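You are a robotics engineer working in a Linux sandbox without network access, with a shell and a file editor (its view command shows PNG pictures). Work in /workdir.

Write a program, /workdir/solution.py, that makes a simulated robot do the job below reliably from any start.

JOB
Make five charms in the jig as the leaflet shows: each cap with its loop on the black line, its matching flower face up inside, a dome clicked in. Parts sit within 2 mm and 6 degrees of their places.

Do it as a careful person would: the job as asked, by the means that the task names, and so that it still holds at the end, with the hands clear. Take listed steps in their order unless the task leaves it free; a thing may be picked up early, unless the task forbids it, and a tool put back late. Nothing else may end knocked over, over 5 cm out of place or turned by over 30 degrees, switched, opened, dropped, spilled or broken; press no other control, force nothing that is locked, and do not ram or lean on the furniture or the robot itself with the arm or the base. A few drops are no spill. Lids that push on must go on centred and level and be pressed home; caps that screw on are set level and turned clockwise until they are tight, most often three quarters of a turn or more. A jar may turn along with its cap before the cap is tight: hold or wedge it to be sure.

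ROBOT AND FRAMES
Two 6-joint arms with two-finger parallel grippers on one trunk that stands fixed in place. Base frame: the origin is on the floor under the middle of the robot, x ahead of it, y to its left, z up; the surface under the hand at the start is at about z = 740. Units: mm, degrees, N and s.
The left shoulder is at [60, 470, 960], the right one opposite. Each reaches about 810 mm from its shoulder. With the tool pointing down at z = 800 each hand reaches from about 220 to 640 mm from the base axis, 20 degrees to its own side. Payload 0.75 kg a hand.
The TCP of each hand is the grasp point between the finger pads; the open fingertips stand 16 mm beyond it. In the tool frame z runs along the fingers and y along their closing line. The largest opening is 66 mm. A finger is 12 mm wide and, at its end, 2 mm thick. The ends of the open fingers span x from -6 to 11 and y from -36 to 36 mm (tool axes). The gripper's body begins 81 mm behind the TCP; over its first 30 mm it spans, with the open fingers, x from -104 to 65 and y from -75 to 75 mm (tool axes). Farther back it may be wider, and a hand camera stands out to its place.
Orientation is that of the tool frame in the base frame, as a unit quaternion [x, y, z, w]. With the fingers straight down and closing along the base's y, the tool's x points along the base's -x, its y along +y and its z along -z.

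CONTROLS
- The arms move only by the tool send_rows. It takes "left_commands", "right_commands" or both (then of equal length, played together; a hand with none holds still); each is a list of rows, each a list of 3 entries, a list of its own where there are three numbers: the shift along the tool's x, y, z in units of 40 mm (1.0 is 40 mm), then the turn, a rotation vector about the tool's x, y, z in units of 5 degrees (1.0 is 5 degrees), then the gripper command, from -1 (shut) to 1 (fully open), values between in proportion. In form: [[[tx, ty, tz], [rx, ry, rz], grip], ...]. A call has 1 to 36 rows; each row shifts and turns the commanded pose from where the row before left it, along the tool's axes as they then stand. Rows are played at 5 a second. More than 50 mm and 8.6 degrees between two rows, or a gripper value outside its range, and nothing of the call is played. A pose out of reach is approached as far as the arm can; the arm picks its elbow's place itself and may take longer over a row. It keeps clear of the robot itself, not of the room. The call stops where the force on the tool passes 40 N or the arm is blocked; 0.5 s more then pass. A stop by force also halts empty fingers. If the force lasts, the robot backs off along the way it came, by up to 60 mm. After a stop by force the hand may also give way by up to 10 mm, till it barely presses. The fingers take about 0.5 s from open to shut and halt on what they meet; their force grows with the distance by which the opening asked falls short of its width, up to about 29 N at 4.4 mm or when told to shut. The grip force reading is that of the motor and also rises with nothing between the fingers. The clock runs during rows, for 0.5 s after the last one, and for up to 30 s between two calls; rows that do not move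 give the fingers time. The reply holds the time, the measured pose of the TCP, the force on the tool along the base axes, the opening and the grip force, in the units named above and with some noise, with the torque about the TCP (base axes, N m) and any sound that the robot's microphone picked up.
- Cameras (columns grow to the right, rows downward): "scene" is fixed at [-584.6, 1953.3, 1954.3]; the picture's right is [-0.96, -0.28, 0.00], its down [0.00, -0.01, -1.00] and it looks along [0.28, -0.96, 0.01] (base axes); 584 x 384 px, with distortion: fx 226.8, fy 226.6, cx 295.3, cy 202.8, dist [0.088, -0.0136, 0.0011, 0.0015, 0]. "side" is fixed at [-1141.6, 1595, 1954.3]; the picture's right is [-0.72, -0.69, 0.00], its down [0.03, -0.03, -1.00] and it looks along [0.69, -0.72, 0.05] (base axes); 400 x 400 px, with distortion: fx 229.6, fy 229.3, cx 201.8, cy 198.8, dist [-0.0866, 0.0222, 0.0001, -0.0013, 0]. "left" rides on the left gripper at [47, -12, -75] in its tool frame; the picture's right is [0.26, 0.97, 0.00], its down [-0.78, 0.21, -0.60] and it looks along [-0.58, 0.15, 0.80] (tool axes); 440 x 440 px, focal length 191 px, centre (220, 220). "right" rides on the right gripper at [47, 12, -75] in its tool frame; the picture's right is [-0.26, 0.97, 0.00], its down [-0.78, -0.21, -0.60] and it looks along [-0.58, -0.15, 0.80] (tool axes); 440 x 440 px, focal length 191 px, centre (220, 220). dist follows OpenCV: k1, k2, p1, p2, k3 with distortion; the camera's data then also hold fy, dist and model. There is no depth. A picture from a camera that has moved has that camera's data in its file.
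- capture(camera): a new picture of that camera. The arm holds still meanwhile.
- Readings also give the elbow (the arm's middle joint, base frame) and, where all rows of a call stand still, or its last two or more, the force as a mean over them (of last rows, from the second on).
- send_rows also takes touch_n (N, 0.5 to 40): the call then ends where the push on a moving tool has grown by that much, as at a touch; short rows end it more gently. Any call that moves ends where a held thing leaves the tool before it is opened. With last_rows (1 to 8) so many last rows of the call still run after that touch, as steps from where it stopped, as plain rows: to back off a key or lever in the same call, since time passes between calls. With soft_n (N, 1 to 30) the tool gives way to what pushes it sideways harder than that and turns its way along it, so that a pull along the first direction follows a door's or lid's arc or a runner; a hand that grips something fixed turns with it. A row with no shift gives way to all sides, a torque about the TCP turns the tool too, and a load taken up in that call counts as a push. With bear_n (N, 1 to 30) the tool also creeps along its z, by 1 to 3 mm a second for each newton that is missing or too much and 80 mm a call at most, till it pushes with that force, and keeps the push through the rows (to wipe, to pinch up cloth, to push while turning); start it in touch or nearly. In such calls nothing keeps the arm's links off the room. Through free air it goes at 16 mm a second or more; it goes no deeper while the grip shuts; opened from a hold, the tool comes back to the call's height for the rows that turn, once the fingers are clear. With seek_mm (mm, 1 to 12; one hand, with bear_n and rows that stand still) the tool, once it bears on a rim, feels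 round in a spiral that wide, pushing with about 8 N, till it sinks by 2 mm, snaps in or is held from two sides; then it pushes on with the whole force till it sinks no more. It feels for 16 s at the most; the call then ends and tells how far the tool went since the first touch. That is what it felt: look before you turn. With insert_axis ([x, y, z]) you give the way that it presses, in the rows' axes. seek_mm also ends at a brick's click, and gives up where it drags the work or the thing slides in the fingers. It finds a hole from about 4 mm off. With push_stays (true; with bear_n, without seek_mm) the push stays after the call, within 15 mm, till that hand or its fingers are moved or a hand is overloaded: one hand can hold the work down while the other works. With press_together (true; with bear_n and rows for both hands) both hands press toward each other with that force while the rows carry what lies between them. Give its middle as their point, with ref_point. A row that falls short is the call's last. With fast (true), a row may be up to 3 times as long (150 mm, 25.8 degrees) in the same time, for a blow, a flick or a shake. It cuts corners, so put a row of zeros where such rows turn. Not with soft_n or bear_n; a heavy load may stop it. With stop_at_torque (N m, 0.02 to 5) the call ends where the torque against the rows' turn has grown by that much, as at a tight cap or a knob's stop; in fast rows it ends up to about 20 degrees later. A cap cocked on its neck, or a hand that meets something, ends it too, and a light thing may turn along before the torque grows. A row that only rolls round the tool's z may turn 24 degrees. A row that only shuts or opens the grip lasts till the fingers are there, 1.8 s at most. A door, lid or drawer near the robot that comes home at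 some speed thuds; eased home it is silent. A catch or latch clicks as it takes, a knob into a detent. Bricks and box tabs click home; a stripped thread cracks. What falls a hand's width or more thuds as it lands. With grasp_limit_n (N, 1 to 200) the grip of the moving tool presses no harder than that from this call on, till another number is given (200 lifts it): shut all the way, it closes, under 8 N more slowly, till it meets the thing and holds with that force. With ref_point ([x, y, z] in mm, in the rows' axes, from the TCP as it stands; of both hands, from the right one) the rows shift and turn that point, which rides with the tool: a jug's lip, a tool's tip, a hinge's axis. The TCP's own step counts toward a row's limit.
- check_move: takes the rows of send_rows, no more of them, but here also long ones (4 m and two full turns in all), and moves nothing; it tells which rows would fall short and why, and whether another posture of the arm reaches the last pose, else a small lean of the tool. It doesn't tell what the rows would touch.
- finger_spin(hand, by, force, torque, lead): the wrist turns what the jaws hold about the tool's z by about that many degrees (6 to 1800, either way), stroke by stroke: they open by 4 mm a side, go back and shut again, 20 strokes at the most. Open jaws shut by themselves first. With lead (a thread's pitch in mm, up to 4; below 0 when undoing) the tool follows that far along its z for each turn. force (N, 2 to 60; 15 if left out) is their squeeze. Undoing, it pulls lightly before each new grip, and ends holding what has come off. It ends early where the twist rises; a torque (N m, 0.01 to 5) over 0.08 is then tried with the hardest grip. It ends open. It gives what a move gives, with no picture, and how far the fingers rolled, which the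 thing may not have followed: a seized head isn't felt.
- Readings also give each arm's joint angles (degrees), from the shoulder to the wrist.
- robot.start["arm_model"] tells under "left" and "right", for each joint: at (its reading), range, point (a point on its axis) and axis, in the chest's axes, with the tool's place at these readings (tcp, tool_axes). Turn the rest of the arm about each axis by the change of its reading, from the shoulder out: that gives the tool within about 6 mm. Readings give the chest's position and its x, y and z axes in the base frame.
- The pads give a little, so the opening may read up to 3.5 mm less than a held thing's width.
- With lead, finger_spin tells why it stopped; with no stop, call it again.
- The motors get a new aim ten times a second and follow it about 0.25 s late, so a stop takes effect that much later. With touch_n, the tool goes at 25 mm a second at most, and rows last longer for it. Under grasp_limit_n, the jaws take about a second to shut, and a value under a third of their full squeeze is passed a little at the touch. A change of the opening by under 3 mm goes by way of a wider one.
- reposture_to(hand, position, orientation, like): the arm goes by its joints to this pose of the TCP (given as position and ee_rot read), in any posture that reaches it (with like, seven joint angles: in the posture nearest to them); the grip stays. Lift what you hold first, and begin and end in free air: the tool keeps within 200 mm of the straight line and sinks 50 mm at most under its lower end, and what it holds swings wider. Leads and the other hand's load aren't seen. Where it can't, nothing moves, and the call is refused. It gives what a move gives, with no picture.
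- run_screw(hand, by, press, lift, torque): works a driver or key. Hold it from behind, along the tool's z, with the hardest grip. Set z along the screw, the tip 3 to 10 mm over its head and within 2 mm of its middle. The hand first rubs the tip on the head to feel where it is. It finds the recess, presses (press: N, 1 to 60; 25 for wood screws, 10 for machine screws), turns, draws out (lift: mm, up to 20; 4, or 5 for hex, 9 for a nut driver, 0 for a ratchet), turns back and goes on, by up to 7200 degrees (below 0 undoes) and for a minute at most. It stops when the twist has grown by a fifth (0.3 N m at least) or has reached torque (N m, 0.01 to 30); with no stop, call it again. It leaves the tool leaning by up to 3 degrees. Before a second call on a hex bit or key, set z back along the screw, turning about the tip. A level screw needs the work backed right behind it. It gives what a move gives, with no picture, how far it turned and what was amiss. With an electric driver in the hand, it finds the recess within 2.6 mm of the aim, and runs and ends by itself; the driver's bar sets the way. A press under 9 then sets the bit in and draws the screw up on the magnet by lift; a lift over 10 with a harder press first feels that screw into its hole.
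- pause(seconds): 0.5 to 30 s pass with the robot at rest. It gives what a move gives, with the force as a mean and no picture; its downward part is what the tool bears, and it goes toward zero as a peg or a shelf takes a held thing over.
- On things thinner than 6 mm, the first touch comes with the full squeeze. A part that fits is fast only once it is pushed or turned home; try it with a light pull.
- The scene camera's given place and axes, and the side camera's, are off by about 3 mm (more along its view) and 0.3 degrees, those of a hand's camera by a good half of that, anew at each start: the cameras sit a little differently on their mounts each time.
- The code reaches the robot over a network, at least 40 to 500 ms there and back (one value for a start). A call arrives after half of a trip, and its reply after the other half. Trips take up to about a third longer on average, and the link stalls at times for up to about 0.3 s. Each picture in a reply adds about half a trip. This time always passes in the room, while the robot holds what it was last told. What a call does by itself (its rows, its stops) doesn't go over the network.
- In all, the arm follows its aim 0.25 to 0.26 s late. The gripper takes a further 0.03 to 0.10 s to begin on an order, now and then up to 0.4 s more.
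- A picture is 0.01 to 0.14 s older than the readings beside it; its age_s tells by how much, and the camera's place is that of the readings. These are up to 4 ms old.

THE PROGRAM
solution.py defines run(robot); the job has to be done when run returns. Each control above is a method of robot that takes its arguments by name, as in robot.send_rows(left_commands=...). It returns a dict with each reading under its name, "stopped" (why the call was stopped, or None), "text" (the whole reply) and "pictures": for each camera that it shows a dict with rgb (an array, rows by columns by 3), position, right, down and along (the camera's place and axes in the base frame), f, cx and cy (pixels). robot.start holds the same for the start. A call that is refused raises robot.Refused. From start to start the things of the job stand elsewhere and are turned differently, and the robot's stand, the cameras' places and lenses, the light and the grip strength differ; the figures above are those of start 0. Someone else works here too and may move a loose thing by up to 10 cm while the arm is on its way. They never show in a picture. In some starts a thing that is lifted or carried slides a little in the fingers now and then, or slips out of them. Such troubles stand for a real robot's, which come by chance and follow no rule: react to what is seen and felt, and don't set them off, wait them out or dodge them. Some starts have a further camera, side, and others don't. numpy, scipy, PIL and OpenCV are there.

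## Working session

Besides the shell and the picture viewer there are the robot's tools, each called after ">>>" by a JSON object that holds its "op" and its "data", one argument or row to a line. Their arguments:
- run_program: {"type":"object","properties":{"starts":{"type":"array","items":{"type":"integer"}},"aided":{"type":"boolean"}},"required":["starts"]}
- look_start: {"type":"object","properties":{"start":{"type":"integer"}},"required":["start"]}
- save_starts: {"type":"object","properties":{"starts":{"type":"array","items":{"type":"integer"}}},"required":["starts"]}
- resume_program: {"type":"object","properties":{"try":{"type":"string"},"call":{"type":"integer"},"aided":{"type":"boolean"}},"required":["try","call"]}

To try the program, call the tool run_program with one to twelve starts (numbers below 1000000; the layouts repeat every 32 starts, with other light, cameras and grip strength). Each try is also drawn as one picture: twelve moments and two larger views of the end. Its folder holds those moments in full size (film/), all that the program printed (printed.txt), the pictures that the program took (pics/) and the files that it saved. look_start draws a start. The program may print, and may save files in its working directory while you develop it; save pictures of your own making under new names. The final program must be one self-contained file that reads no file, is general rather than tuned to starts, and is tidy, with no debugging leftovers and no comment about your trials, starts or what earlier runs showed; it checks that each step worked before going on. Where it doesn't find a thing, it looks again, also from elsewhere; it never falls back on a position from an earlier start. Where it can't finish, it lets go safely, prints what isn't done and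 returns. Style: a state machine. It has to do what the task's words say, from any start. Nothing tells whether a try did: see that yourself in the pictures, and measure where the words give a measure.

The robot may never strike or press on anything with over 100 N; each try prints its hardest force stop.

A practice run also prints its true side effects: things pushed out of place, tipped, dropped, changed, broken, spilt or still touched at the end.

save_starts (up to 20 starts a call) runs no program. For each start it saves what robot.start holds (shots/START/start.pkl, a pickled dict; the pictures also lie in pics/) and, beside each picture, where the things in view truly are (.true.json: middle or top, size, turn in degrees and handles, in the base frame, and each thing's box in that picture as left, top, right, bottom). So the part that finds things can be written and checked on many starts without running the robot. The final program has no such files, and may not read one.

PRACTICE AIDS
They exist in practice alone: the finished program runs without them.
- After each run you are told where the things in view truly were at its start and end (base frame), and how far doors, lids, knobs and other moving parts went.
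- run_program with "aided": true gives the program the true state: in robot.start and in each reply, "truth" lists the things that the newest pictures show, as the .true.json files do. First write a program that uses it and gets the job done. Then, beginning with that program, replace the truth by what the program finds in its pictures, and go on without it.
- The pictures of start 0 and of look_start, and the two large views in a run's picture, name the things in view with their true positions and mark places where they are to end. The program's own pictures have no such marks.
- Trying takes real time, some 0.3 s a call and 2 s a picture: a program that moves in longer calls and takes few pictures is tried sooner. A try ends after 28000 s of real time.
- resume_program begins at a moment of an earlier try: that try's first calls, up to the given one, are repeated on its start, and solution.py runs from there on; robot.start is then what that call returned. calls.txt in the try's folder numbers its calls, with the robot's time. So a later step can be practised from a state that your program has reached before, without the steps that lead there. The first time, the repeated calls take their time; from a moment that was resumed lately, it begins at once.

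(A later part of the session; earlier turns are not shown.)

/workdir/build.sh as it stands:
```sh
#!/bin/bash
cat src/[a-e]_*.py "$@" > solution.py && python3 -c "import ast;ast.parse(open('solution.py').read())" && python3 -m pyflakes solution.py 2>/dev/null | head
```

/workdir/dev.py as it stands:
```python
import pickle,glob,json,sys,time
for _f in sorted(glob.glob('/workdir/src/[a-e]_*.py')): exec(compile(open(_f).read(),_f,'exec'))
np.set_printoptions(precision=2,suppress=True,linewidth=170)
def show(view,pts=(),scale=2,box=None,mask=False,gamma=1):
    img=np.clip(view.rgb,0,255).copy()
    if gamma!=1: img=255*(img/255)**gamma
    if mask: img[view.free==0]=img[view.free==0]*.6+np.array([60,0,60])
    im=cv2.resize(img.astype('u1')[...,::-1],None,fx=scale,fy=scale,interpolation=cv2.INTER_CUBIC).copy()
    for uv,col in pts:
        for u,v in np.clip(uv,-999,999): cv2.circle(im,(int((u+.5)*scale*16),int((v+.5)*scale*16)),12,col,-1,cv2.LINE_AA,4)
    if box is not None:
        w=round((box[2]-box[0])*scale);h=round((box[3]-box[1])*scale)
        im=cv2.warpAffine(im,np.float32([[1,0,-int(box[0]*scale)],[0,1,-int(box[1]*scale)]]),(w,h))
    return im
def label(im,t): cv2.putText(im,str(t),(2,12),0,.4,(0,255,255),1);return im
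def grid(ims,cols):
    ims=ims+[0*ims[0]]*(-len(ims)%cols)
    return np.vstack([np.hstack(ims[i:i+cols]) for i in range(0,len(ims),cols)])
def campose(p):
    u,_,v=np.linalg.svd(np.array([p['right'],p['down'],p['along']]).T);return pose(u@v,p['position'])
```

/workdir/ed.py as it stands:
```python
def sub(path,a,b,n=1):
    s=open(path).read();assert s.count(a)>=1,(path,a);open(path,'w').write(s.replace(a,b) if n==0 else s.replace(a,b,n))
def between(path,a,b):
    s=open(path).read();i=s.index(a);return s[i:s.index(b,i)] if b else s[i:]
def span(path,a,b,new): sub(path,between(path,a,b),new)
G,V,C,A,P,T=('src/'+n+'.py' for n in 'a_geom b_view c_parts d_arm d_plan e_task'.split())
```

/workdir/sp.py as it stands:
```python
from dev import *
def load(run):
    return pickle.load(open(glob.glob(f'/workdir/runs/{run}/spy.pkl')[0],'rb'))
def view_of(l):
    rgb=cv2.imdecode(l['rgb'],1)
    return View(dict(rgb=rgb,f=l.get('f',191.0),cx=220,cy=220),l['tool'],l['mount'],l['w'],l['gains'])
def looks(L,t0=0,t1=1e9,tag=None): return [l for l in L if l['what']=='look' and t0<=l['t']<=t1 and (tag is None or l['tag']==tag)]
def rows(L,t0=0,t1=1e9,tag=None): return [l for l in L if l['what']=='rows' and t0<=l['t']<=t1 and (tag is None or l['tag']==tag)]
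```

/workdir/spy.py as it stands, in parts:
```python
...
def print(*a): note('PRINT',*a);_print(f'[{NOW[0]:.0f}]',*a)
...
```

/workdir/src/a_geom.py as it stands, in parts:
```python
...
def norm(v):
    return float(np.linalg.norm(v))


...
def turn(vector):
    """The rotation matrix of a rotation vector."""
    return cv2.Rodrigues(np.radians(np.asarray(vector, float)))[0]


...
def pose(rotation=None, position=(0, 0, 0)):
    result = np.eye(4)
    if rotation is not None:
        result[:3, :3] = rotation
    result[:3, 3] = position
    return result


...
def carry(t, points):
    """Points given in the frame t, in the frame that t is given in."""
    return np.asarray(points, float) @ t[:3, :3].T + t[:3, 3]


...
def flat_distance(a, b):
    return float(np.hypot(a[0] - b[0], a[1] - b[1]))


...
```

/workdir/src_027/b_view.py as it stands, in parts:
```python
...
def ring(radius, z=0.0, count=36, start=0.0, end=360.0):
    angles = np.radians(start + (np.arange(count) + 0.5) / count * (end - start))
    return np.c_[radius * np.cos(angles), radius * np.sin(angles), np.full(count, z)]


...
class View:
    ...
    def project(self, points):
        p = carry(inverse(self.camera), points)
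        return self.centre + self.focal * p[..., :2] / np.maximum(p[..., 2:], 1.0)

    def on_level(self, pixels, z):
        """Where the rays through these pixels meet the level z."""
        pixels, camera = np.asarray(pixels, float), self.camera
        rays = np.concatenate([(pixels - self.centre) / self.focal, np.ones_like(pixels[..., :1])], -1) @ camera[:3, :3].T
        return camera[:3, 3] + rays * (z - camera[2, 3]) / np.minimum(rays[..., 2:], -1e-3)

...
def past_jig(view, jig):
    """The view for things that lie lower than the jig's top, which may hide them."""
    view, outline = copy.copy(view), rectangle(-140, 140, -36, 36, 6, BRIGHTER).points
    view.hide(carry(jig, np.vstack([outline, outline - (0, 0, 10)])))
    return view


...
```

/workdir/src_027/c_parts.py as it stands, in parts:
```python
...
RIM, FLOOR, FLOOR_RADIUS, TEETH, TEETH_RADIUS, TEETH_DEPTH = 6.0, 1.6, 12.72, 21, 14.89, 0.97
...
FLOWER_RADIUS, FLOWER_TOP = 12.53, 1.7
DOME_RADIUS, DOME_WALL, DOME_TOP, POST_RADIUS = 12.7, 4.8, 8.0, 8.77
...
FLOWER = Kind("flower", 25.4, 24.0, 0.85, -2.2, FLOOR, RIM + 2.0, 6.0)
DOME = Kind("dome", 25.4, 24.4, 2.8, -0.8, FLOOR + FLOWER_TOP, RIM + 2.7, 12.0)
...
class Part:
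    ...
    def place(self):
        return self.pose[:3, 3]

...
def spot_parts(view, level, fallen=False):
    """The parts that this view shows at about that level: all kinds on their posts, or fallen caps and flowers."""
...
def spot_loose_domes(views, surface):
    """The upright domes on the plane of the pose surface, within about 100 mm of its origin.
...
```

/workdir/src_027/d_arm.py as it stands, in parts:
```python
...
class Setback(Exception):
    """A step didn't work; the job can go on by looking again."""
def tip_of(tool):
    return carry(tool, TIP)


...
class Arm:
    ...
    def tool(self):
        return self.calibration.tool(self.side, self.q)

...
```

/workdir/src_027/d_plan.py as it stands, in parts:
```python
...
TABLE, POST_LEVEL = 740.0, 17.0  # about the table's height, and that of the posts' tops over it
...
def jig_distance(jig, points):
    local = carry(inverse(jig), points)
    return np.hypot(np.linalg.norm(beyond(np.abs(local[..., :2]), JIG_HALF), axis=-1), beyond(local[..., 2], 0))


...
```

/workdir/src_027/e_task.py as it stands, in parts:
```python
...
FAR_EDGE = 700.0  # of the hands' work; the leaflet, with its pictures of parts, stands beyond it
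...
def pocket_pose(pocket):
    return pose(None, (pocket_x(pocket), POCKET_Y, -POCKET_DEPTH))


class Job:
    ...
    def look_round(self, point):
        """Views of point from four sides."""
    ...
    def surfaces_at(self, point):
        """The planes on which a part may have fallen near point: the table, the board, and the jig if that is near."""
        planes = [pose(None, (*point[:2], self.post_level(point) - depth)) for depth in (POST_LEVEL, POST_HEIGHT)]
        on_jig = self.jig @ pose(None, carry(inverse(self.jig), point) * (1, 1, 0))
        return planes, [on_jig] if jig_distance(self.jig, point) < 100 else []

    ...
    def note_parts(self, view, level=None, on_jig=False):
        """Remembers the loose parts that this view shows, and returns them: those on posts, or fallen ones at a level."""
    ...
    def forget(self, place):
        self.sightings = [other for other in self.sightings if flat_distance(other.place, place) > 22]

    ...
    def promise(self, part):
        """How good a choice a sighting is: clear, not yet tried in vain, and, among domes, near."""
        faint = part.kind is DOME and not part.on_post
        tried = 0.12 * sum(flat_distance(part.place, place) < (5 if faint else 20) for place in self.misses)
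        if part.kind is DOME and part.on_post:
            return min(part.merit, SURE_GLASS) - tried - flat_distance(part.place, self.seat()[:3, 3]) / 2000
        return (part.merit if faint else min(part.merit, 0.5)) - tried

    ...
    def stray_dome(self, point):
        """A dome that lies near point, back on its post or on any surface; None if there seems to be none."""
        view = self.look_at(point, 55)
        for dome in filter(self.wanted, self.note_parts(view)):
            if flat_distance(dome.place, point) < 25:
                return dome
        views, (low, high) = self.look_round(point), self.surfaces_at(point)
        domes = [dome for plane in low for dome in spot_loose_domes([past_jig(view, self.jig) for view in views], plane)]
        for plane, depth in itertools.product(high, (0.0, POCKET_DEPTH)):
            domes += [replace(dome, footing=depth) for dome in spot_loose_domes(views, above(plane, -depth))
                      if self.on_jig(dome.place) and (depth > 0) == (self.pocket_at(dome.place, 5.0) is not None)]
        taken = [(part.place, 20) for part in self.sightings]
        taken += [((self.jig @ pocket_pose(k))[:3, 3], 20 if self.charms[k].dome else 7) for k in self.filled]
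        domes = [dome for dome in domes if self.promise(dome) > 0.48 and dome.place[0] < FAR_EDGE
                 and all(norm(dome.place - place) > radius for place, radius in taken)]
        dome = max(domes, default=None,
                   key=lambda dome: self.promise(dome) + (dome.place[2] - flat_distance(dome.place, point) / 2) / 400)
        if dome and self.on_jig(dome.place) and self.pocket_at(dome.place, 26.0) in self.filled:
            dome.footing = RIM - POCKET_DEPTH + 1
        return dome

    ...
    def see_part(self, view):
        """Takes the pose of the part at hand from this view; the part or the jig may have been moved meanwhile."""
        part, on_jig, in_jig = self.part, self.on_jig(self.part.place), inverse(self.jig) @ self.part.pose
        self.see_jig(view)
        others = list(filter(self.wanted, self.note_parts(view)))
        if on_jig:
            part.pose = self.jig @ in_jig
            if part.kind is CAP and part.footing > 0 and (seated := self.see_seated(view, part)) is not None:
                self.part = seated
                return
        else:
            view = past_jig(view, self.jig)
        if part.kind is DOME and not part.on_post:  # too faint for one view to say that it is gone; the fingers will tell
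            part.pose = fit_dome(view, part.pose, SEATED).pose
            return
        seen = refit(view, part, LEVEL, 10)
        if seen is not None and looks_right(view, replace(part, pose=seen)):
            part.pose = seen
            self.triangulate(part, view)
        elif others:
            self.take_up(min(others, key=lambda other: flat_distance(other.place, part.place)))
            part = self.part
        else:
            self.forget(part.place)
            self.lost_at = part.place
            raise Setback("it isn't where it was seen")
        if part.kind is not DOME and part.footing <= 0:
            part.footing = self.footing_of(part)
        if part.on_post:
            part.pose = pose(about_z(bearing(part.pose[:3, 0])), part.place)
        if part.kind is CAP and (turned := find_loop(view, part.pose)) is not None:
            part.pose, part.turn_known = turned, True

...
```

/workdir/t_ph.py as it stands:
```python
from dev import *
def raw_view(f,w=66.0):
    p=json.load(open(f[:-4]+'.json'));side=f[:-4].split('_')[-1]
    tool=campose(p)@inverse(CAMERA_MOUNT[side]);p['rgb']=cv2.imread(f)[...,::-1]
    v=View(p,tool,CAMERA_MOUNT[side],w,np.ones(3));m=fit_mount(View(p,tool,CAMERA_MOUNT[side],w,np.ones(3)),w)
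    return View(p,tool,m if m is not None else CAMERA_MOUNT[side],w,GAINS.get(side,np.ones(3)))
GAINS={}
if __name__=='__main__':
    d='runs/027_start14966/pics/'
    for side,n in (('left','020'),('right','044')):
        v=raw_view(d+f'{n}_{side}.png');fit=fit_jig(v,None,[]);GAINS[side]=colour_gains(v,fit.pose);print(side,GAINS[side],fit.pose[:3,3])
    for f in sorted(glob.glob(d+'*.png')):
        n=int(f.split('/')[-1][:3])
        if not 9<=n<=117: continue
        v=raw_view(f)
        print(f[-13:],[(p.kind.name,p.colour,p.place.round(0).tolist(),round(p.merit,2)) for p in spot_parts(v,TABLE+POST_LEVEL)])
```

```bash
cd /workdir; cut -c1-260 runs/028_start14966/notes.txt
```

```text
   0.0 > wake red cap
   6.1 > calibrate red cap
  24.2    parts [('cap', 0, [531.0, 182.0, 754.0], 0.39), ('flower', 0, [573.0, -83.0, 758.0], 0.83), ('cap', 1, [462.0, 167.0, 753.0], 0.42)]
  28.0    parts []
  31.0    parts []
  34.8    parts [('dome', None, [459.0, -205.0, 762.0], 0.52)]
  34.8 > calibrate red cap
  57.0    parts [('flower', 0, [583.0, -83.0, 760.0], 0.81), ('flower', 2, [582.0, -143.0, 760.0], 0.53), ('dome', None, [470.0, -213.0, 757.0], 1.18)]
  60.8    parts [('flower', 1, [580.0, 96.0, 757.0], 0.37), ('flower', 2, [581.0, -144.0, 758.0], 0.28), ('flower', 4, [579.0, 35.0, 759.0], 0.22), ('dome', None, [464.0, -211.0, 762.0], 0.75)]
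  64.9    parts [('dome', None, [466.0, -213.0, 760.0], 1.02)]
  68.1    parts [('flower', 0, [581.0, -84.0, 758.0], 0.42)]
  71.8    parts [('flower', 2, [580.0, -142.0, 760.0], 0.21), ('flower', 4, [579.0, 36.0, 760.0], 0.45), ('dome', None, [468.0, -214.0, 757.0], 0.6)]
  71.8 > choose red cap
  71.8 > search red cap
  71.8 > approach red cap
  81.0    parts [('cap', 0, [535.0, 183.0, 755.0], 0.57), ('cap', 1, [465.0, 168.0, 752.0], 0.92), ('flower', 1, [578.0, 101.0, 758.0], 1.07), ('cap', 2, [535.0, 253.0, 755.0], 0.52)]
  85.4    parts [('cap', 0, [535.0, 183.0, 755.0], 0.59), ('cap', 2, [535.0, 253.0, 755.0], 0.43), ('cap', 4, [465.0, 231.0, 753.0], 0.12)]
  85.4    left at [535. 183. 755.] foot -8.0 tilt 0 lean 6 reach 538 q [32. 50. 66. -3. 58. 23.]
  85.4 > grasp red cap
  90.7    settle True 2 [-0.46  0.32 -0.89] [-0.68  0.74  0.49]
  94.1    held [-0.69 -0.25  0.14  0.86  0.16 -0.04] 30.7
  94.1 > carry red cap
  98.1    held [-0.06 -0.16  0.22 -0.04  0.29  0.02] 30.7
  98.1    reach 474 q [57. 38. 88. -8. 46. 36.]
  98.1 > place red cap
 100.1    settle True 0 [ 0.15  0.58 -0.6 ] [ 0.15  0.58 -0.6 ]
 101.8    settle True 0 [-0.16 -0.4   0.51] [-0.16 -0.4   0.51]
 105.8 > check_cap red cap
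 105.8    seated [ 0.59  0.17  0.04  0.03 -0.   -0.14]
 105.8 > choose red cap
 105.8 > search red flower
 105.8 > approach red flower
 114.3    parts [('flower', 0, [581.0, -84.0, 759.0], 1.2), ('flower', 2, [581.0, -143.0, 759.0], 0.61), ('flower', 3, [580.0, -25.0, 759.0], 0.4)]
 116.5    parts [('flower', 0, [582.0, -84.0, 758.0], 1.17), ('flower', 2, [581.0, -143.0, 759.0], 0.59)]
 116.5    right at [582. -84. 758.] foot -8.0 tilt 0 lean 29 reach 552 q [38. 56. 60. -6. 36. 12.]
 116.5 > grasp red flower
 120.2    settle True 1 [1.42 1.65 0.9 ] [-0.25  0.26 -0.16]
 124.0    held [-0.22 -0.21 -0.46 -0.11 -0.42  0.  ] 24.1
 124.0 > carry red flower
 128.6    held [ 0.03 -0.16 -0.16 -0.1  -0.49  0.  ] 24.1
 128.6    reach 520 q [ 58.  48.  73.  22.  37. -52.]
 128.6 > place red flower
 130.6    settle True 0 [0.28 0.37 0.17] [0.28 0.37 0.17]
 137.4    settle True 4 [ 0.35 -0.91 -1.07] [ 0.27 -0.29 -0.58]
 141.4 > check_flower red flower
 141.4 > choose red flower
 141.4 > search red dome
 141.4 > approach red dome
 146.1    parts [('dome', None, [535.0, -297.0, 761.0], 1.0), ('dome', None, [468.0, -275.0, 758.0], 1.3), ('dome', None, [538.0, -227.0, 758.0], 0.77), ('dome', None, [467.0, -213.0, 759.0], 1.09)]
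 148.9    parts [('dome', None, [467.0, -275.0, 759.0], 1.09), ('dome', None, [467.0, -213.0, 759.0], 0.82)]
 148.9    right at [ 467. -213.  759.] foot -8.0 tilt 0 lean 18 reach 428 q [ 28.  33. 101.  18.  31. -46.]
 148.9 > grasp red dome
 156.3    settle True 3 [1.13 0.71 0.88] [-0.61  0.2   0.27]
 159.8    held [0.32 0.25 0.69 0.   0.   0.  ] 24.4
 159.8 PRINT Not done: the dome of the red charm; the cap of the yellow charm; the cap of the blue charm; the cap of the green charm; the cap of the purple charm; the flower of the yellow charm; the flower of the blue charm; the flower of the green charm; the 
```

```bash
cd /workdir; cat > t_ph2.py <<'E'
from t_ph import *
import t_ph
t_ph.GAINS.update(left=np.array([.98,.99,1.03]),right=np.array([.97,1,1.03]))
d='runs/027_start14966/pics/';rng=np.random.default_rng(0);ims=[]
for n in '020_left 022_left 025_left 027_left 039_right 041_right 044_right 046_right 049_right 053_left 056_left 089_right 091_right'.split():
    v=raw_view(d+n+'.png');t0=v.tool;hits=[]
    for k in range(14):
        v.tool=t0@pose(turn(rng.normal(0,1,3)),rng.normal(0,2,3))
        for p in spot_parts(v,TABLE+POST_LEVEL):
            if p.kind is DOME and p.place[1]>-170:
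                hits.append((p.place.round(0).tolist(),round(p.merit,2)))
                u=v.project(p.place);ims.append(label(show(v,[(v.project(carry(p.pose,ring(POST_RADIUS))),(0,0,255)),(v.project(carry(p.pose,ring(DOME_RADIUS))),(255,255,0))],4,(u[0]-35,u[1]-35,u[0]+35,u[1]+35)),n))
    print(n,hits)
if ims: cv2.imwrite('v/a.png',grid(ims[:12],4))
E
python t_ph2.py
```

```text
020_left []
022_left []
025_left []
027_left []
039_right []
041_right []
044_right []
046_right []
049_right []
053_left []
056_left []
089_right []
091_right []
```

```bash
cd /workdir; cat > t_ph3.py <<'E'
from t_ph import *
d='runs/027_start14966/pics/'
for n in '089 091 111 115 117 127 129 153 155 178 180 182 204 206'.split():
    v=raw_view(d+n+'_right.png');print(n,tip_of(v.tool),v.tool[:3,2])
E
python t_ph3.py; ls runs/027_start14966/pics | grep png | head -45 | tr '\n' ' '; sed -n 1,112p runs/027_start14966/calls.txt | grep -n capture | tr '\n' ';'; sed -n 1,60p src/d_arm.py
```

```text
089 [582.57 -84.72 795.18] [ 0.44  0.22 -0.87]
091 [584.17 -83.18 775.11] [ 0.43  0.23 -0.87]
111 [579.81 -40.64 798.97] [ 0.41  0.37 -0.83]
115 [550.21 -59.68 796.84] [ 0.41  0.32 -0.85]
117 [551.49 -58.28 800.01] [ 0.41  0.33 -0.85]
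127 [591.43 -13.68 783.52] [ 0.44  0.42 -0.79]
129 [594.59 -11.03 761.22] [ 0.44  0.42 -0.79]
153 [590.37 -13.53 778.34] [ 0.44  0.42 -0.8 ]
155 [592.9  -12.53 759.08] [ 0.44  0.42 -0.79]
178 [598.91 -18.37 783.26] [ 0.7   0.18 -0.69]
180 [597.8  -18.75 762.23] [ 0.7   0.18 -0.69]
182 [601.31 -17.61 762.97] [ 0.7   0.18 -0.69]
204 [ 460.5  -215.77  798.81] [ 0.15  0.24 -0.96]
206 [ 463.9  -214.2   776.31] [ 0.16  0.25 -0.95]
000_left.png 000_right.png 000_scene.png 000_side.png 003_left.png 007_right.png 009_left.png 012_left.png 014_left.png 017_left.png 020_left.png 022_left.png 025_left.png 027_left.png 031_right.png 034_right.png 036_right.png 039_right.png 041_right.png 044_right.png 046_right.png 049_right.png 053_left.png 056_left.png 058_left.png 061_left.png 063_left.png 066_left.png 068_left.png 074_left.png 077_left.png 085_left.png 089_right.png 091_right.png 099_right.png 101_right.png 108_right.png 111_right.png 115_right.png 117_right.png 120_right.png 122_right.png 125_right.png 127_right.png 129_right.png 3:3 3.2 s capture;6:6 6.2 s capture;8:8 10.0 s capture;10:10 12.1 s capture;12:12 15.7 s capture;14:14 19.1 s capture;16:16 24.3 s capture;18:18 28.0 s capture;20:20 30.9 s capture;22:22 34.7 s capture;25:25 45.1 s capture;27:27 49.0 s capture;29:29 52.2 s capture;31:31 56.9 s capture;33:33 60.6 s capture;35:35 64.5 s capture;37:37 67.6 s capture;39:39 71.4 s capture;42:42 80.3 s capture;44:44 82.7 s capture;46:46 87.3 s capture;48:48 91.7 s capture;50:50 95.9 s capture;52:52 102.2 s capture;54:54 104.5 s capture;59:59 111.9 s capture;61:61 115.8 s capture;68:68 125.4 s capture;71:71 133.9 s capture;73:73 136.2 s capture;79:79 145.1 s capture;81:81 149.7 s capture;87:87 157.2 s capture;89:89 161.4 s capture;93:93 166.6 s capture;95:95 168.6 s capture;97:97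 173.5 s capture;99:99 178.5 s capture;101:101 183.6 s capture;103:103 189.0 s capture;105:105 191.2 s capture;
# ---------------------------------------------------------------------------- the arms

class Setback(Exception):
    """A step didn't work; the job can go on by looking again."""


def tip_of(tool):
    return carry(tool, TIP)


def tool_with_tip(axes, tip):
    return pose(axes, np.asarray(tip, float) - axes @ TIP)


class Arm:
    """One arm with its gripper and camera. All poses are true ones, by way of the calibration.

    Friction makes each joint stop short of its aim. That lag is learnt for both directions and added to
    the aim on the way; at the end the aim is put in the middle between them, so that the joint doesn't creep on.
    """
    SCATTER = np.array([0.06, 0.13, 0.18, 0.13, 0.22])  # of a joint's small step, degrees
    STIFFNESS = np.array([80.0, 230.0, 150.0, 30.0, 70.0, 12.0])  # N m per radian

    def __init__(self, robot, side, calibration, sounds):
        self.robot, self.side, self.calibration, self.sounds = robot, side, calibration, sounds
        self.mount, self.gains = None, np.ones(3)
        self.grip = FULL_OPENING
        self.lag = {1: np.array([0.3, 0.2, 0.55, 0.15, 0.1, 0.25]), -1: np.array([-0.3, -1.1, -0.15, -0.15, -0.3, -0.25])}
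        self.lessons = {1: np.zeros(6), -1: np.zeros(6)}
        self._read(robot.start)
        self.aim = self.q.copy()

    def _read(self, reply):
        read = pose(from_quaternion(reply[self.side + "_ee_rot"]), reply[self.side + "_position"])
        self.q = blend_readings(self.side, read, np.delete(reply[self.side + "_joint angles"], 2))
        self.opening = float(reply[self.side + "_width"])
        self.sounds.extend(line for line in reply["text"].splitlines() if line.startswith("heard"))

    @property
    def tool(self):
        return self.calibration.tool(self.side, self.q)

    @property
    def tip(self):
        return tip_of(self.tool)

    def joints(self, tool):
        return self.calibration.joints(self.side, tool)

    def look(self):
        picture = self.robot.capture(camera=self.side)["pictures"][self.side]
        u, _, v = np.linalg.svd(np.array([picture["right"], picture["down"], picture["along"]]).T)
        self.q = joints_at(self.side, pose(u @ v, picture["position"]) @ inverse(CAMERA_MOUNT[self.side]))
        view = View(picture, self.tool, CAMERA_MOUNT[self.side], self.opening, self.gains)
        if self.mount is None:
            self.mount = fit_mount(view, self.opening)
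        return view if self.mount is None else View(picture, self.tool, self.mount, self.opening, self.gains)

    def reposture(self, tool):
```

```bash
cd /workdir; cat t_ld2.py; cat > t_ph4.py <<'E'
from t_ph import *
import t_ph
t_ph.GAINS.update(left=np.array([.98,.99,1.03]),right=np.array([.97,1,1.03]))
d='runs/027_start14966/pics/'
for names in ('117 120 122 125','143 146 148 150','168 171 173 175','195 197 200 202'):
  for hide in (0,1):
    views=[raw_view(d+n+'_right.png') for n in names.split()]
    parts=[Part(FLOWER,0,pose(None,(579,y,758))) for y in (-144,-26,35,95)]
    if hide:
        for v,p in itertools.product(views,parts): v.hide(carry(p.pose,np.vstack([ring(16,0,12),ring(16,RIM,12)])))
    print(names,hide,[(q.place.round(0).tolist(),round(q.merit,2)) for z in (741,750) for q in spot_loose_domes(views,pose(None,(580,-40,z)))])
E
python t_ph4.py
```

```text
from sp import *
C=pickle.load(open('loose.pkl','rb'));R=pickle.load(open('ld1.pkl','rb'));F=[]
for c,r in zip(C,R):
    T=[x for x in r if flat_distance(x[0],c['p'])<14];n=c['run'][9:]+'/'+str(c['how'])
    F+=[(n,x) for x in r if all(flat_distance(x[0],o)>16 for o in c['others']+[c['p']])]
    if not T: print(n,'MISS',c['z'],c['tilt']);continue
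    T.sort(key=lambda x:-x[2]);x=T[0];alt=[y for y in T if norm(y[0]-x[0])>4]
    if c['how']: print(n,c['z'],'t',c['tilt'],(x[0]-c['p']+(0,0,4)).round(),f'{x[1]:.2f} {x[2]:.2f}',np.array(x[3]),np.array(x[4]),f'alt {alt[0][2]:.2f}' if alt else '')
print('false',len(F))
for key in (lambda y:y[1][2],lambda y:np.mean(y[1][3])+min(np.median(y[1][4]),.3)):
  for n,x in sorted(F,key=key)[::-1][:7]: print(n,x[0].round(),f'{x[1]:.2f} {x[2]:.2f}',np.array(x[3]),np.array(x[4]))
  print()
117 120 122 125 0 [([587.0, -24.0, 741.0], 0.54), ([584.0, -22.0, 750.0], 0.71)]
117 120 122 125 1 []
143 146 148 150 0 [([591.0, -13.0, 741.0], 0.59), ([586.0, 49.0, 741.0], 0.6), ([584.0, -22.0, 750.0], 0.76), ([580.0, 36.0, 750.0], 0.67)]
143 146 148 150 1 []
168 171 173 175 0 [([588.0, -23.0, 750.0], 0.57)]
168 171 173 175 1 []
195 197 200 202 0 [([590.0, -20.0, 741.0], 0.61), ([585.0, -23.0, 750.0], 0.72)]
195 197 200 202 1 []
```

```bash
cd /workdir; cat t_ld0.py; echo ------; cat t_ld1.py; python - <<'E'
import pickle
C=pickle.load(open('/workdir/loose.pkl','rb'));print(len(C),{k:(type(v).__name__,len(v) if hasattr(v,'__len__') else v) for k,v in C[0].items()})
E
```

```text
from sp import *
C=[];ims=[]
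for d in sorted(glob.glob('runs/021_start*')):
    L=pickle.load(open(d+'/spy.pkl','rb'));seen=[]
    I=[i for i,l in enumerate(L) if l['what']=='note' and l['text'].startswith('DROP')]
    for i in I:
        how=int(L[i]['text'].split()[1]);tip=tip_of([l for l in L[:i] if l['what']=='rows'][-2]['tool']);V=[]
        for l in L[i+1:]:
            if l['tag']!='loose': break
            if l['what']=='look': V.append(l)
        off=[o for o in (m['jig'][:3,3]-np.array(y[1])-(0,0,10) for m in L[:i] if m['what']=='look' and m['truth'] and m['jig'] is not None for y in m['truth'] if 'jig' in y[0]) if norm(o)<22][-1]
        before={tuple(x[1]) for m in L[:i] if m['what']=='look' and m['tag']!='grasp' for x in m['truth'] or [] if 'dome' in x[0]}
        D={tuple(x[1]):x for m in V for x in m['truth'] or [] if 'dome' in x[0]}
        new=[x for k,x in D.items() if all(norm(np.subtract(k,b))>1.5 for b in before)] or list(D.values())
        x=min(new,key=lambda x:flat_distance(np.array(x[1])+off,tip),default=None)
        if x is None: print(d[5:],how,'none');continue
        p=np.array(x[1])+off;C.append(dict(run=d[5:],how=how,tip=tip,p=p,tilt=x[3],off=off,views=V,others=[np.array(k)+off for k in D if k!=tuple(x[1])],z=x[1][2]))
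        print(d[14:],how,f"d{flat_distance(p,tip):.0f} z{x[1][2]:.0f} t{x[3]} n{len(V)}",end=' | ')
        for l in V[:1]:
            v=view_of(l);u=v.project(p);r=191*26/norm(v.camera[:3,3]-p)*1.1
            ims.append(label(cv2.resize(show(v,[],4,(u[0]-r,u[1]-r,u[0]+r,u[1]+r)),(128,128)),f"{d[14:]}/{how} z{x[1][2]:.0f} t{x[3]}"))
    print()
pickle.dump(C,open('loose.pkl','wb'));cv2.imwrite('v/a.png',grid(ims,10))
------
from sp import *
from multiprocessing import Pool
C=pickle.load(open('loose.pkl','rb'));I=eval(sys.argv[1])
def one(c):
    views=[view_of(c['views'][min(i,len(c['views'])-1)]) for i in I];jig=c['views'][2]['jig'];p=c['tip'];out=[]
    for z in (740,749): out+=[x for x in spot_loose_domes(views,pose(None,(p[0],p[1],z+c['off'][2]))) if jig_distance(jig,x[0][:3,3])>10]
    if jig_distance(jig,p)<100:
        for z in (0,-4.2): out+=[x for x in spot_loose_domes(views,jig@pose(None,np.r_[carry(inverse(jig),p)[:2],z])) if jig_distance(jig,x[0][:3,3])<2 and (z==0 or min(flat_distance(x[0][:3,3],(jig@pocket_pose(k))[:3,3]) for k in range(5))<6)]
    return sorted([(x[0][:3,3],)+x[1:] for x in out],key=lambda x:-x[1])
if __name__=='__main__':
    t=time.time();R=Pool(2).map(one,C);print(time.time()-t);F=[];E=[]
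    for c,r in zip(C,R):
        T=[x for x in r if flat_distance(x[0],c['p'])<14];n=c['run'][9:]+'/'+str(c['how'])
        fl=[np.array(x[1])+c['off'] for l in c['views'] for x in l['truth'] if 'disc' in x[0] or 'cap' in x[0]]
        F+=[(n,x) for x in r if all(flat_distance(x[0],o)>22 for o in c['others']+[c['p']]+fl)]
        if not c['how']: continue
        if not T: print(n,'MISS',c['z'],c['tilt']);continue
        x=T[0];e=x[0]-c['p']+(0,0,4);E.append(np.r_[e,x[1]])
        if abs(e[2])>3 or norm(e)>6 or x[1]<.42 or c['tilt']>90: print(n,c['z'],'t',c['tilt'],e.round(),f'{x[1]:.2f}',np.array(x[2]),np.array(x[3]))
    print('err',np.mean(E,0),np.std(E,0),'false',len(F))
    for n,x in sorted(F,key=lambda y:-y[1][1])[:6]: print(n,x[0].round(),f'{x[1]:.2f}',np.array(x[2]),np.array(x[3]))
48 {'run': ('str', 12), 'how': ('int', 0), 'tip': ('ndarray', 3), 'p': ('ndarray', 3), 'tilt': ('int', 0), 'off': ('ndarray', 3), 'views': ('list', 6), 'others': ('list', 4), 'z': ('float', 761.0)}
```

```bash
cd /workdir; python - <<'E'
from ed import *
sub(T,'''        views, (low, high) = self.look_round(point), self.surfaces_at(point)
        domes = [dome for plane in low''','''        views, (low, high) = self.look_round(point), self.surfaces_at(point)
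        for view, part in itertools.product(views, self.sightings):  # their pale edges would pass for glass
            view.hide(carry(part.pose, np.vstack([ring(15, 0, 12), ring(15, FLOWER_TOP if part.kind is FLOWER else RIM, 12)])))
        domes = [dome for plane in low''')
sub(T,'''        taken = [(part.place, 20) for part in self.sightings]
        taken += [((self.jig @ pocket_pose(k))[:3, 3], 20 if self.charms[k].dome else 7) for k in self.filled]
        domes = [dome for dome in domes if self.promise(dome) > 0.48 and dome.place[0] < FAR_EDGE
                 and all(norm(dome.place - place) > radius for place, radius in taken)]
''','''        taken = [((self.jig @ pocket_pose(k))[:3, 3], 20 if self.charms[k].dome else 7) for k in self.filled]
        domes = [dome for dome in domes if self.promise(dome) > 0.48 and dome.place[0] < FAR_EDGE
                 and all(norm(dome.place - place) > radius for place, radius in taken)
                 and all(flat_distance(dome.place, part.place) > 20 for part in self.sightings)]
''')
sub(T,'''        others = list(filter(self.wanted, self.note_parts(view)))
        if on_jig:''','''        shown = self.note_parts(view)
        others = list(filter(self.wanted, shown))
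        if on_jig:''')
sub(T,'''            part = self.part
        else:
            self.forget(part.place)
            self.lost_at''','''            part = self.part
        elif any(flat_distance(other.place, part.place) < 22 for other in shown):
            raise Setback("another part lies where it seemed to be")
        else:
            self.forget(part.place)
            self.lost_at''')
E
diff -r src src_027; ./build.sh
```

```text
diff -r src/e_task.py src_027/e_task.py
275,276d274
<         for view, part in itertools.product(views, self.sightings):  # their pale edges would pass for glass
<             view.hide(carry(part.pose, np.vstack([ring(15, 0, 12), ring(15, FLOWER_TOP if part.kind is FLOWER else RIM, 12)])))
281c279,280
<         taken = [((self.jig @ pocket_pose(k))[:3, 3], 20 if self.charms[k].dome else 7) for k in self.filled]
---
>         taken = [(part.place, 20) for part in self.sightings]
>         taken += [((self.jig @ pocket_pose(k))[:3, 3], 20 if self.charms[k].dome else 7) for k in self.filled]
283,284c282
<                  and all(norm(dome.place - place) > radius for place, radius in taken)
<                  and all(flat_distance(dome.place, part.place) > 20 for part in self.sightings)]
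---
>                  and all(norm(dome.place - place) > radius for place, radius in taken)]
315,316c313
<         shown = self.note_parts(view)
<         others = list(filter(self.wanted, shown))
---
>         others = list(filter(self.wanted, self.note_parts(view)))
334,335d330
<         elif any(flat_distance(other.place, part.place) < 22 for other in shown):
<             raise Setback("another part lies where it seemed to be")
```

```bash
cd /workdir; python - <<'E'
from ed import *
sub(T,'''        elif any(flat_distance(other.place, part.place) < 22 for other in shown):
            raise Setback("another part lies where it seemed to be")''','''        elif part.kind is DOME and any(flat_distance(other.place, part.place) < 22 for other in shown):
            raise Setback("a cap or a flower lies where it seemed to be")''')
E
./build.sh; cat > t_ld3.py <<'E'
from sp import *
from multiprocessing import Pool
def cases():
    out=[]
    for d in sorted(glob.glob('runs/026_start*')+glob.glob('runs/023_start*')):
        L=pickle.load(open(d+'/spy.pkl','rb'));K=[l for l in L if l['what']=='look']
        off=None;i=0
        while i<len(K):
            l=K[i]
            for y in l['truth'] or []:
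                if 'jig' in y[0] and l['jig'] is not None and norm(o:=l['jig'][:3,3]-np.array(y[1])-(0,0,10))<22: off=o
            if l['tag']=='search' and l['kind']=='dome' and K[i-1]['tag']!='search' and all(m['tag']=='search' for m in K[i:i+5]) and len(K)>i+5 and off is not None:
                V=K[i+1:i+5];T={(x[0],tuple(x[1])):x for m in V for x in m['truth'] or [] if 'jig' not in x[0]}
                out.append(dict(run=d[5:],t=l['t'],V=V,off=off,T=list(T.values()),jig=V[-1]['jig']));i+=5
            else: i+=1
    return out
def one(c):
    res=[];off=c['off'];rng=np.random.default_rng(1)
    posts=[x for x in c['T'] if jig_distance(c['jig'],np.array(x[1])+off)>5 and 757<=x[1][2]<=762]
    loose=[x for x in c['T'] if 'dome' in x[0] and x[1][2]<757]
    v0=view_of(c['V'][0]);p=v0.on_level(np.array([[220,150.]]),757)[0]
    for hide in (0,1):
        views=[past_jig(view_of(l),c['jig']) for l in c['V']]
        places=[np.array(x[1])+off+rng.normal(0,1.2,3)-(0,0,1 if 'disc' in x[0] else 3.5) for x in posts]
        if hide:
            for v in views:
                for x,q in zip(posts,places): v.hide(q+np.vstack([ring(15,0,12),ring(15,FLOWER_TOP if 'disc' in x[0] else RIM,12)]))
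        D=[q for z in (740,749) for q in spot_loose_domes(views,pose(None,(p[0],p[1],z+off[2])))]
        D=[q for q in D if all((flat_distance(q.place,s) if hide else norm(q.place-s))>20 for s in places) and q.place[0]<FAR_EDGE]
        hit=[round(max([q.merit for q in D if flat_distance(q.place,np.array(x[1])+off)<12],default=0),2) for x in loose]
        false=[round(q.merit,2) for q in D if all(flat_distance(q.place,np.array(x[1])+off)>=16 for x in loose)]
        res.append((hit,false))
    return c['run'],round(c['t']),res
if __name__=='__main__':
    for r in Pool(2).map(one,cases()): print(r)
E
timeout 550 python t_ld3.py
```

```text
('023_start160', 868, [([0.71], []), ([0.71], [])])
('023_start160', 1003, [([], [0.59, 0.71]), ([], [])])
('023_start163', 948, [([0.66], []), ([0.66], [])])
('023_start163', 1082, [([0], []), ([0], [])])
('023_start163', 1110, [([], []), ([], [])])
('023_start163', 1306, [([0], []), ([0], [])])
('023_start163', 1369, [([0], []), ([0], [])])
('023_start167', 347, [([], []), ([], [])])
('023_start167', 1195, [([0], []), ([0], [])])
('023_start167', 1242, [([0.51], []), ([0.51], [])])
('023_start167', 1290, [([0], []), ([0], [])])
('023_start167', 1335, [([0], []), ([0], [])])
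('023_start167', 1384, [([0], []), ([0], [])])
('023_start170', 701, [([0], []), ([0], [])])
('023_start170', 831, [([], []), ([], [])])
('023_start170', 868, [([0], []), ([0], [])])
('023_start170', 953, [([0], []), ([0], [])])
('023_start170', 1402, [([0], []), ([0], [])])
('023_start170', 1427, [([0], []), ([0], [])])
('023_start170', 1451, [([0], []), ([0], [])])
('023_start172', 1618, [([], [0.55]), ([], [])])
('023_start175', 851, [([], []), ([], [])])
('023_start175', 887, [([], []), ([], [])])
('023_start175', 924, [([], []), ([], [])])
('023_start175', 958, [([], []), ([], [])])
('023_start175', 999, [([], []), ([], [])])
('023_start175', 1060, [([0.7], []), ([0.7], [])])
('023_start175', 1307, [([], []), ([], [])])
('023_start175', 1339, [([], []), ([], [])])
('023_start175', 1396, [([], []), ([], [])])
('023_start175', 1432, [([], [0.54]), ([], [0.54])])
('023_start175', 1490, [([], []), ([], [])])
('023_start178', 1062, [([], [0.53]), ([], [])])
('023_start178', 1253, [([], []), ([], [])])
('023_start181', 289, [([], []), ([], [])])
('023_start181', 1112, [([], []), ([], [])])
('023_start181', 1168, [([], []), ([], [])])
('023_start184', 834, [([0.52], []), ([0.52], [])])
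('023_start187', 1163, [([0], []), ([0], [])])
('023_start187', 1203, [([0], []), ([0], [])])
('023_start187', 1238, [([0], []), ([0], [])])
('023_start187', 1361, [([], []), ([], [])])
('026_start280', 1340, [([0.82], []), ([0.82], [])])
('026_start281', 702, [([0.64], [0.5]), ([0.64], [])])
('026_start281', 867, [([0.67], []), ([0.67], [])])
('026_start282', 290, [([], []), ([], [])])
('026_start282', 1710, [([0.81], []), ([0.81], [])])
('026_start283', 1050, [([0.68], []), ([0.68], [])])
('026_start283', 1174, [([0], []), ([0], [])])
('026_start283', 1260, [([], []), ([], [])])
('026_start284', 241, [([], [0.62]), ([], [])])
('026_start284', 973, [([], [0.62, 0.65]), ([], [])])
('026_start285', 187, [([0.71], []), ([0.71], [])])
('026_start285', 894, [([], [0.68, 0.65]), ([], [])])
('026_start286', 822, [([], []), ([], [])])
('026_start286', 919, [([], [0.58]), ([], [])])
('026_start286', 1112, [([], []), ([], [])])
('026_start286', 1346, [([], []), ([], [])])
('026_start286', 1399, [([], []), ([], [])])
('026_start286', 1452, [([], []), ([], [])])
('026_start287', 1032, [([], []), ([], [])])
('026_start287', 1243, [([], [0.67]), ([], [])])
('026_start288', 764, [([0], [0.63]), ([0], [])])
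('026_start288', 979, [([0, 0], []), ([0, 0], [])])
('026_start288', 1045, [([0, 0], []), ([0, 0], [])])
('026_start288', 1636, [([0, 0], []), ([0, 0], [])])
('026_start288', 1767, [([0, 0], []), ([0, 0], [])])
('026_start288', 2039, [([0, 0], []), ([0, 0], [])])
('026_start291', 951, [([0], []), ([0], [])])
('026_start291', 992, [([0], []), ([0], [])])
('026_start291', 1157, [([], []), ([], [])])
('026_start291', 1187, [([], []), ([], [])])
('026_start291', 1628, [([0], []), ([0], [])])
('026_start291', 1784, [([0], []), ([0], [])])
('026_start295', 314, [([], [0.68]), ([], [])])
('026_start295', 928, [([], []), ([], [])])
('026_start295', 966, [([], [0.54]), ([], [])])
('026_start299', 784, [([], [0.61]), ([], [])])
('026_start299', 884, [([0.6], []), ([0.6], [])])
```

```bash
cd /workdir; ./build.sh; rm -rf src_029; cp -r src src_029; md5sum solution.py; diff solution.py solution_027.py | wc -l; python -c "print([s%32 for s in (20000,21025,22050,23077,24102,25127,26152,27180,28205,29230,30255,31282)])"
```

```text
e4cd457a82abb41e290b59acc7b5198d  solution.py
21
[0, 1, 2, 5, 6, 7, 8, 12, 13, 14, 15, 18]
```

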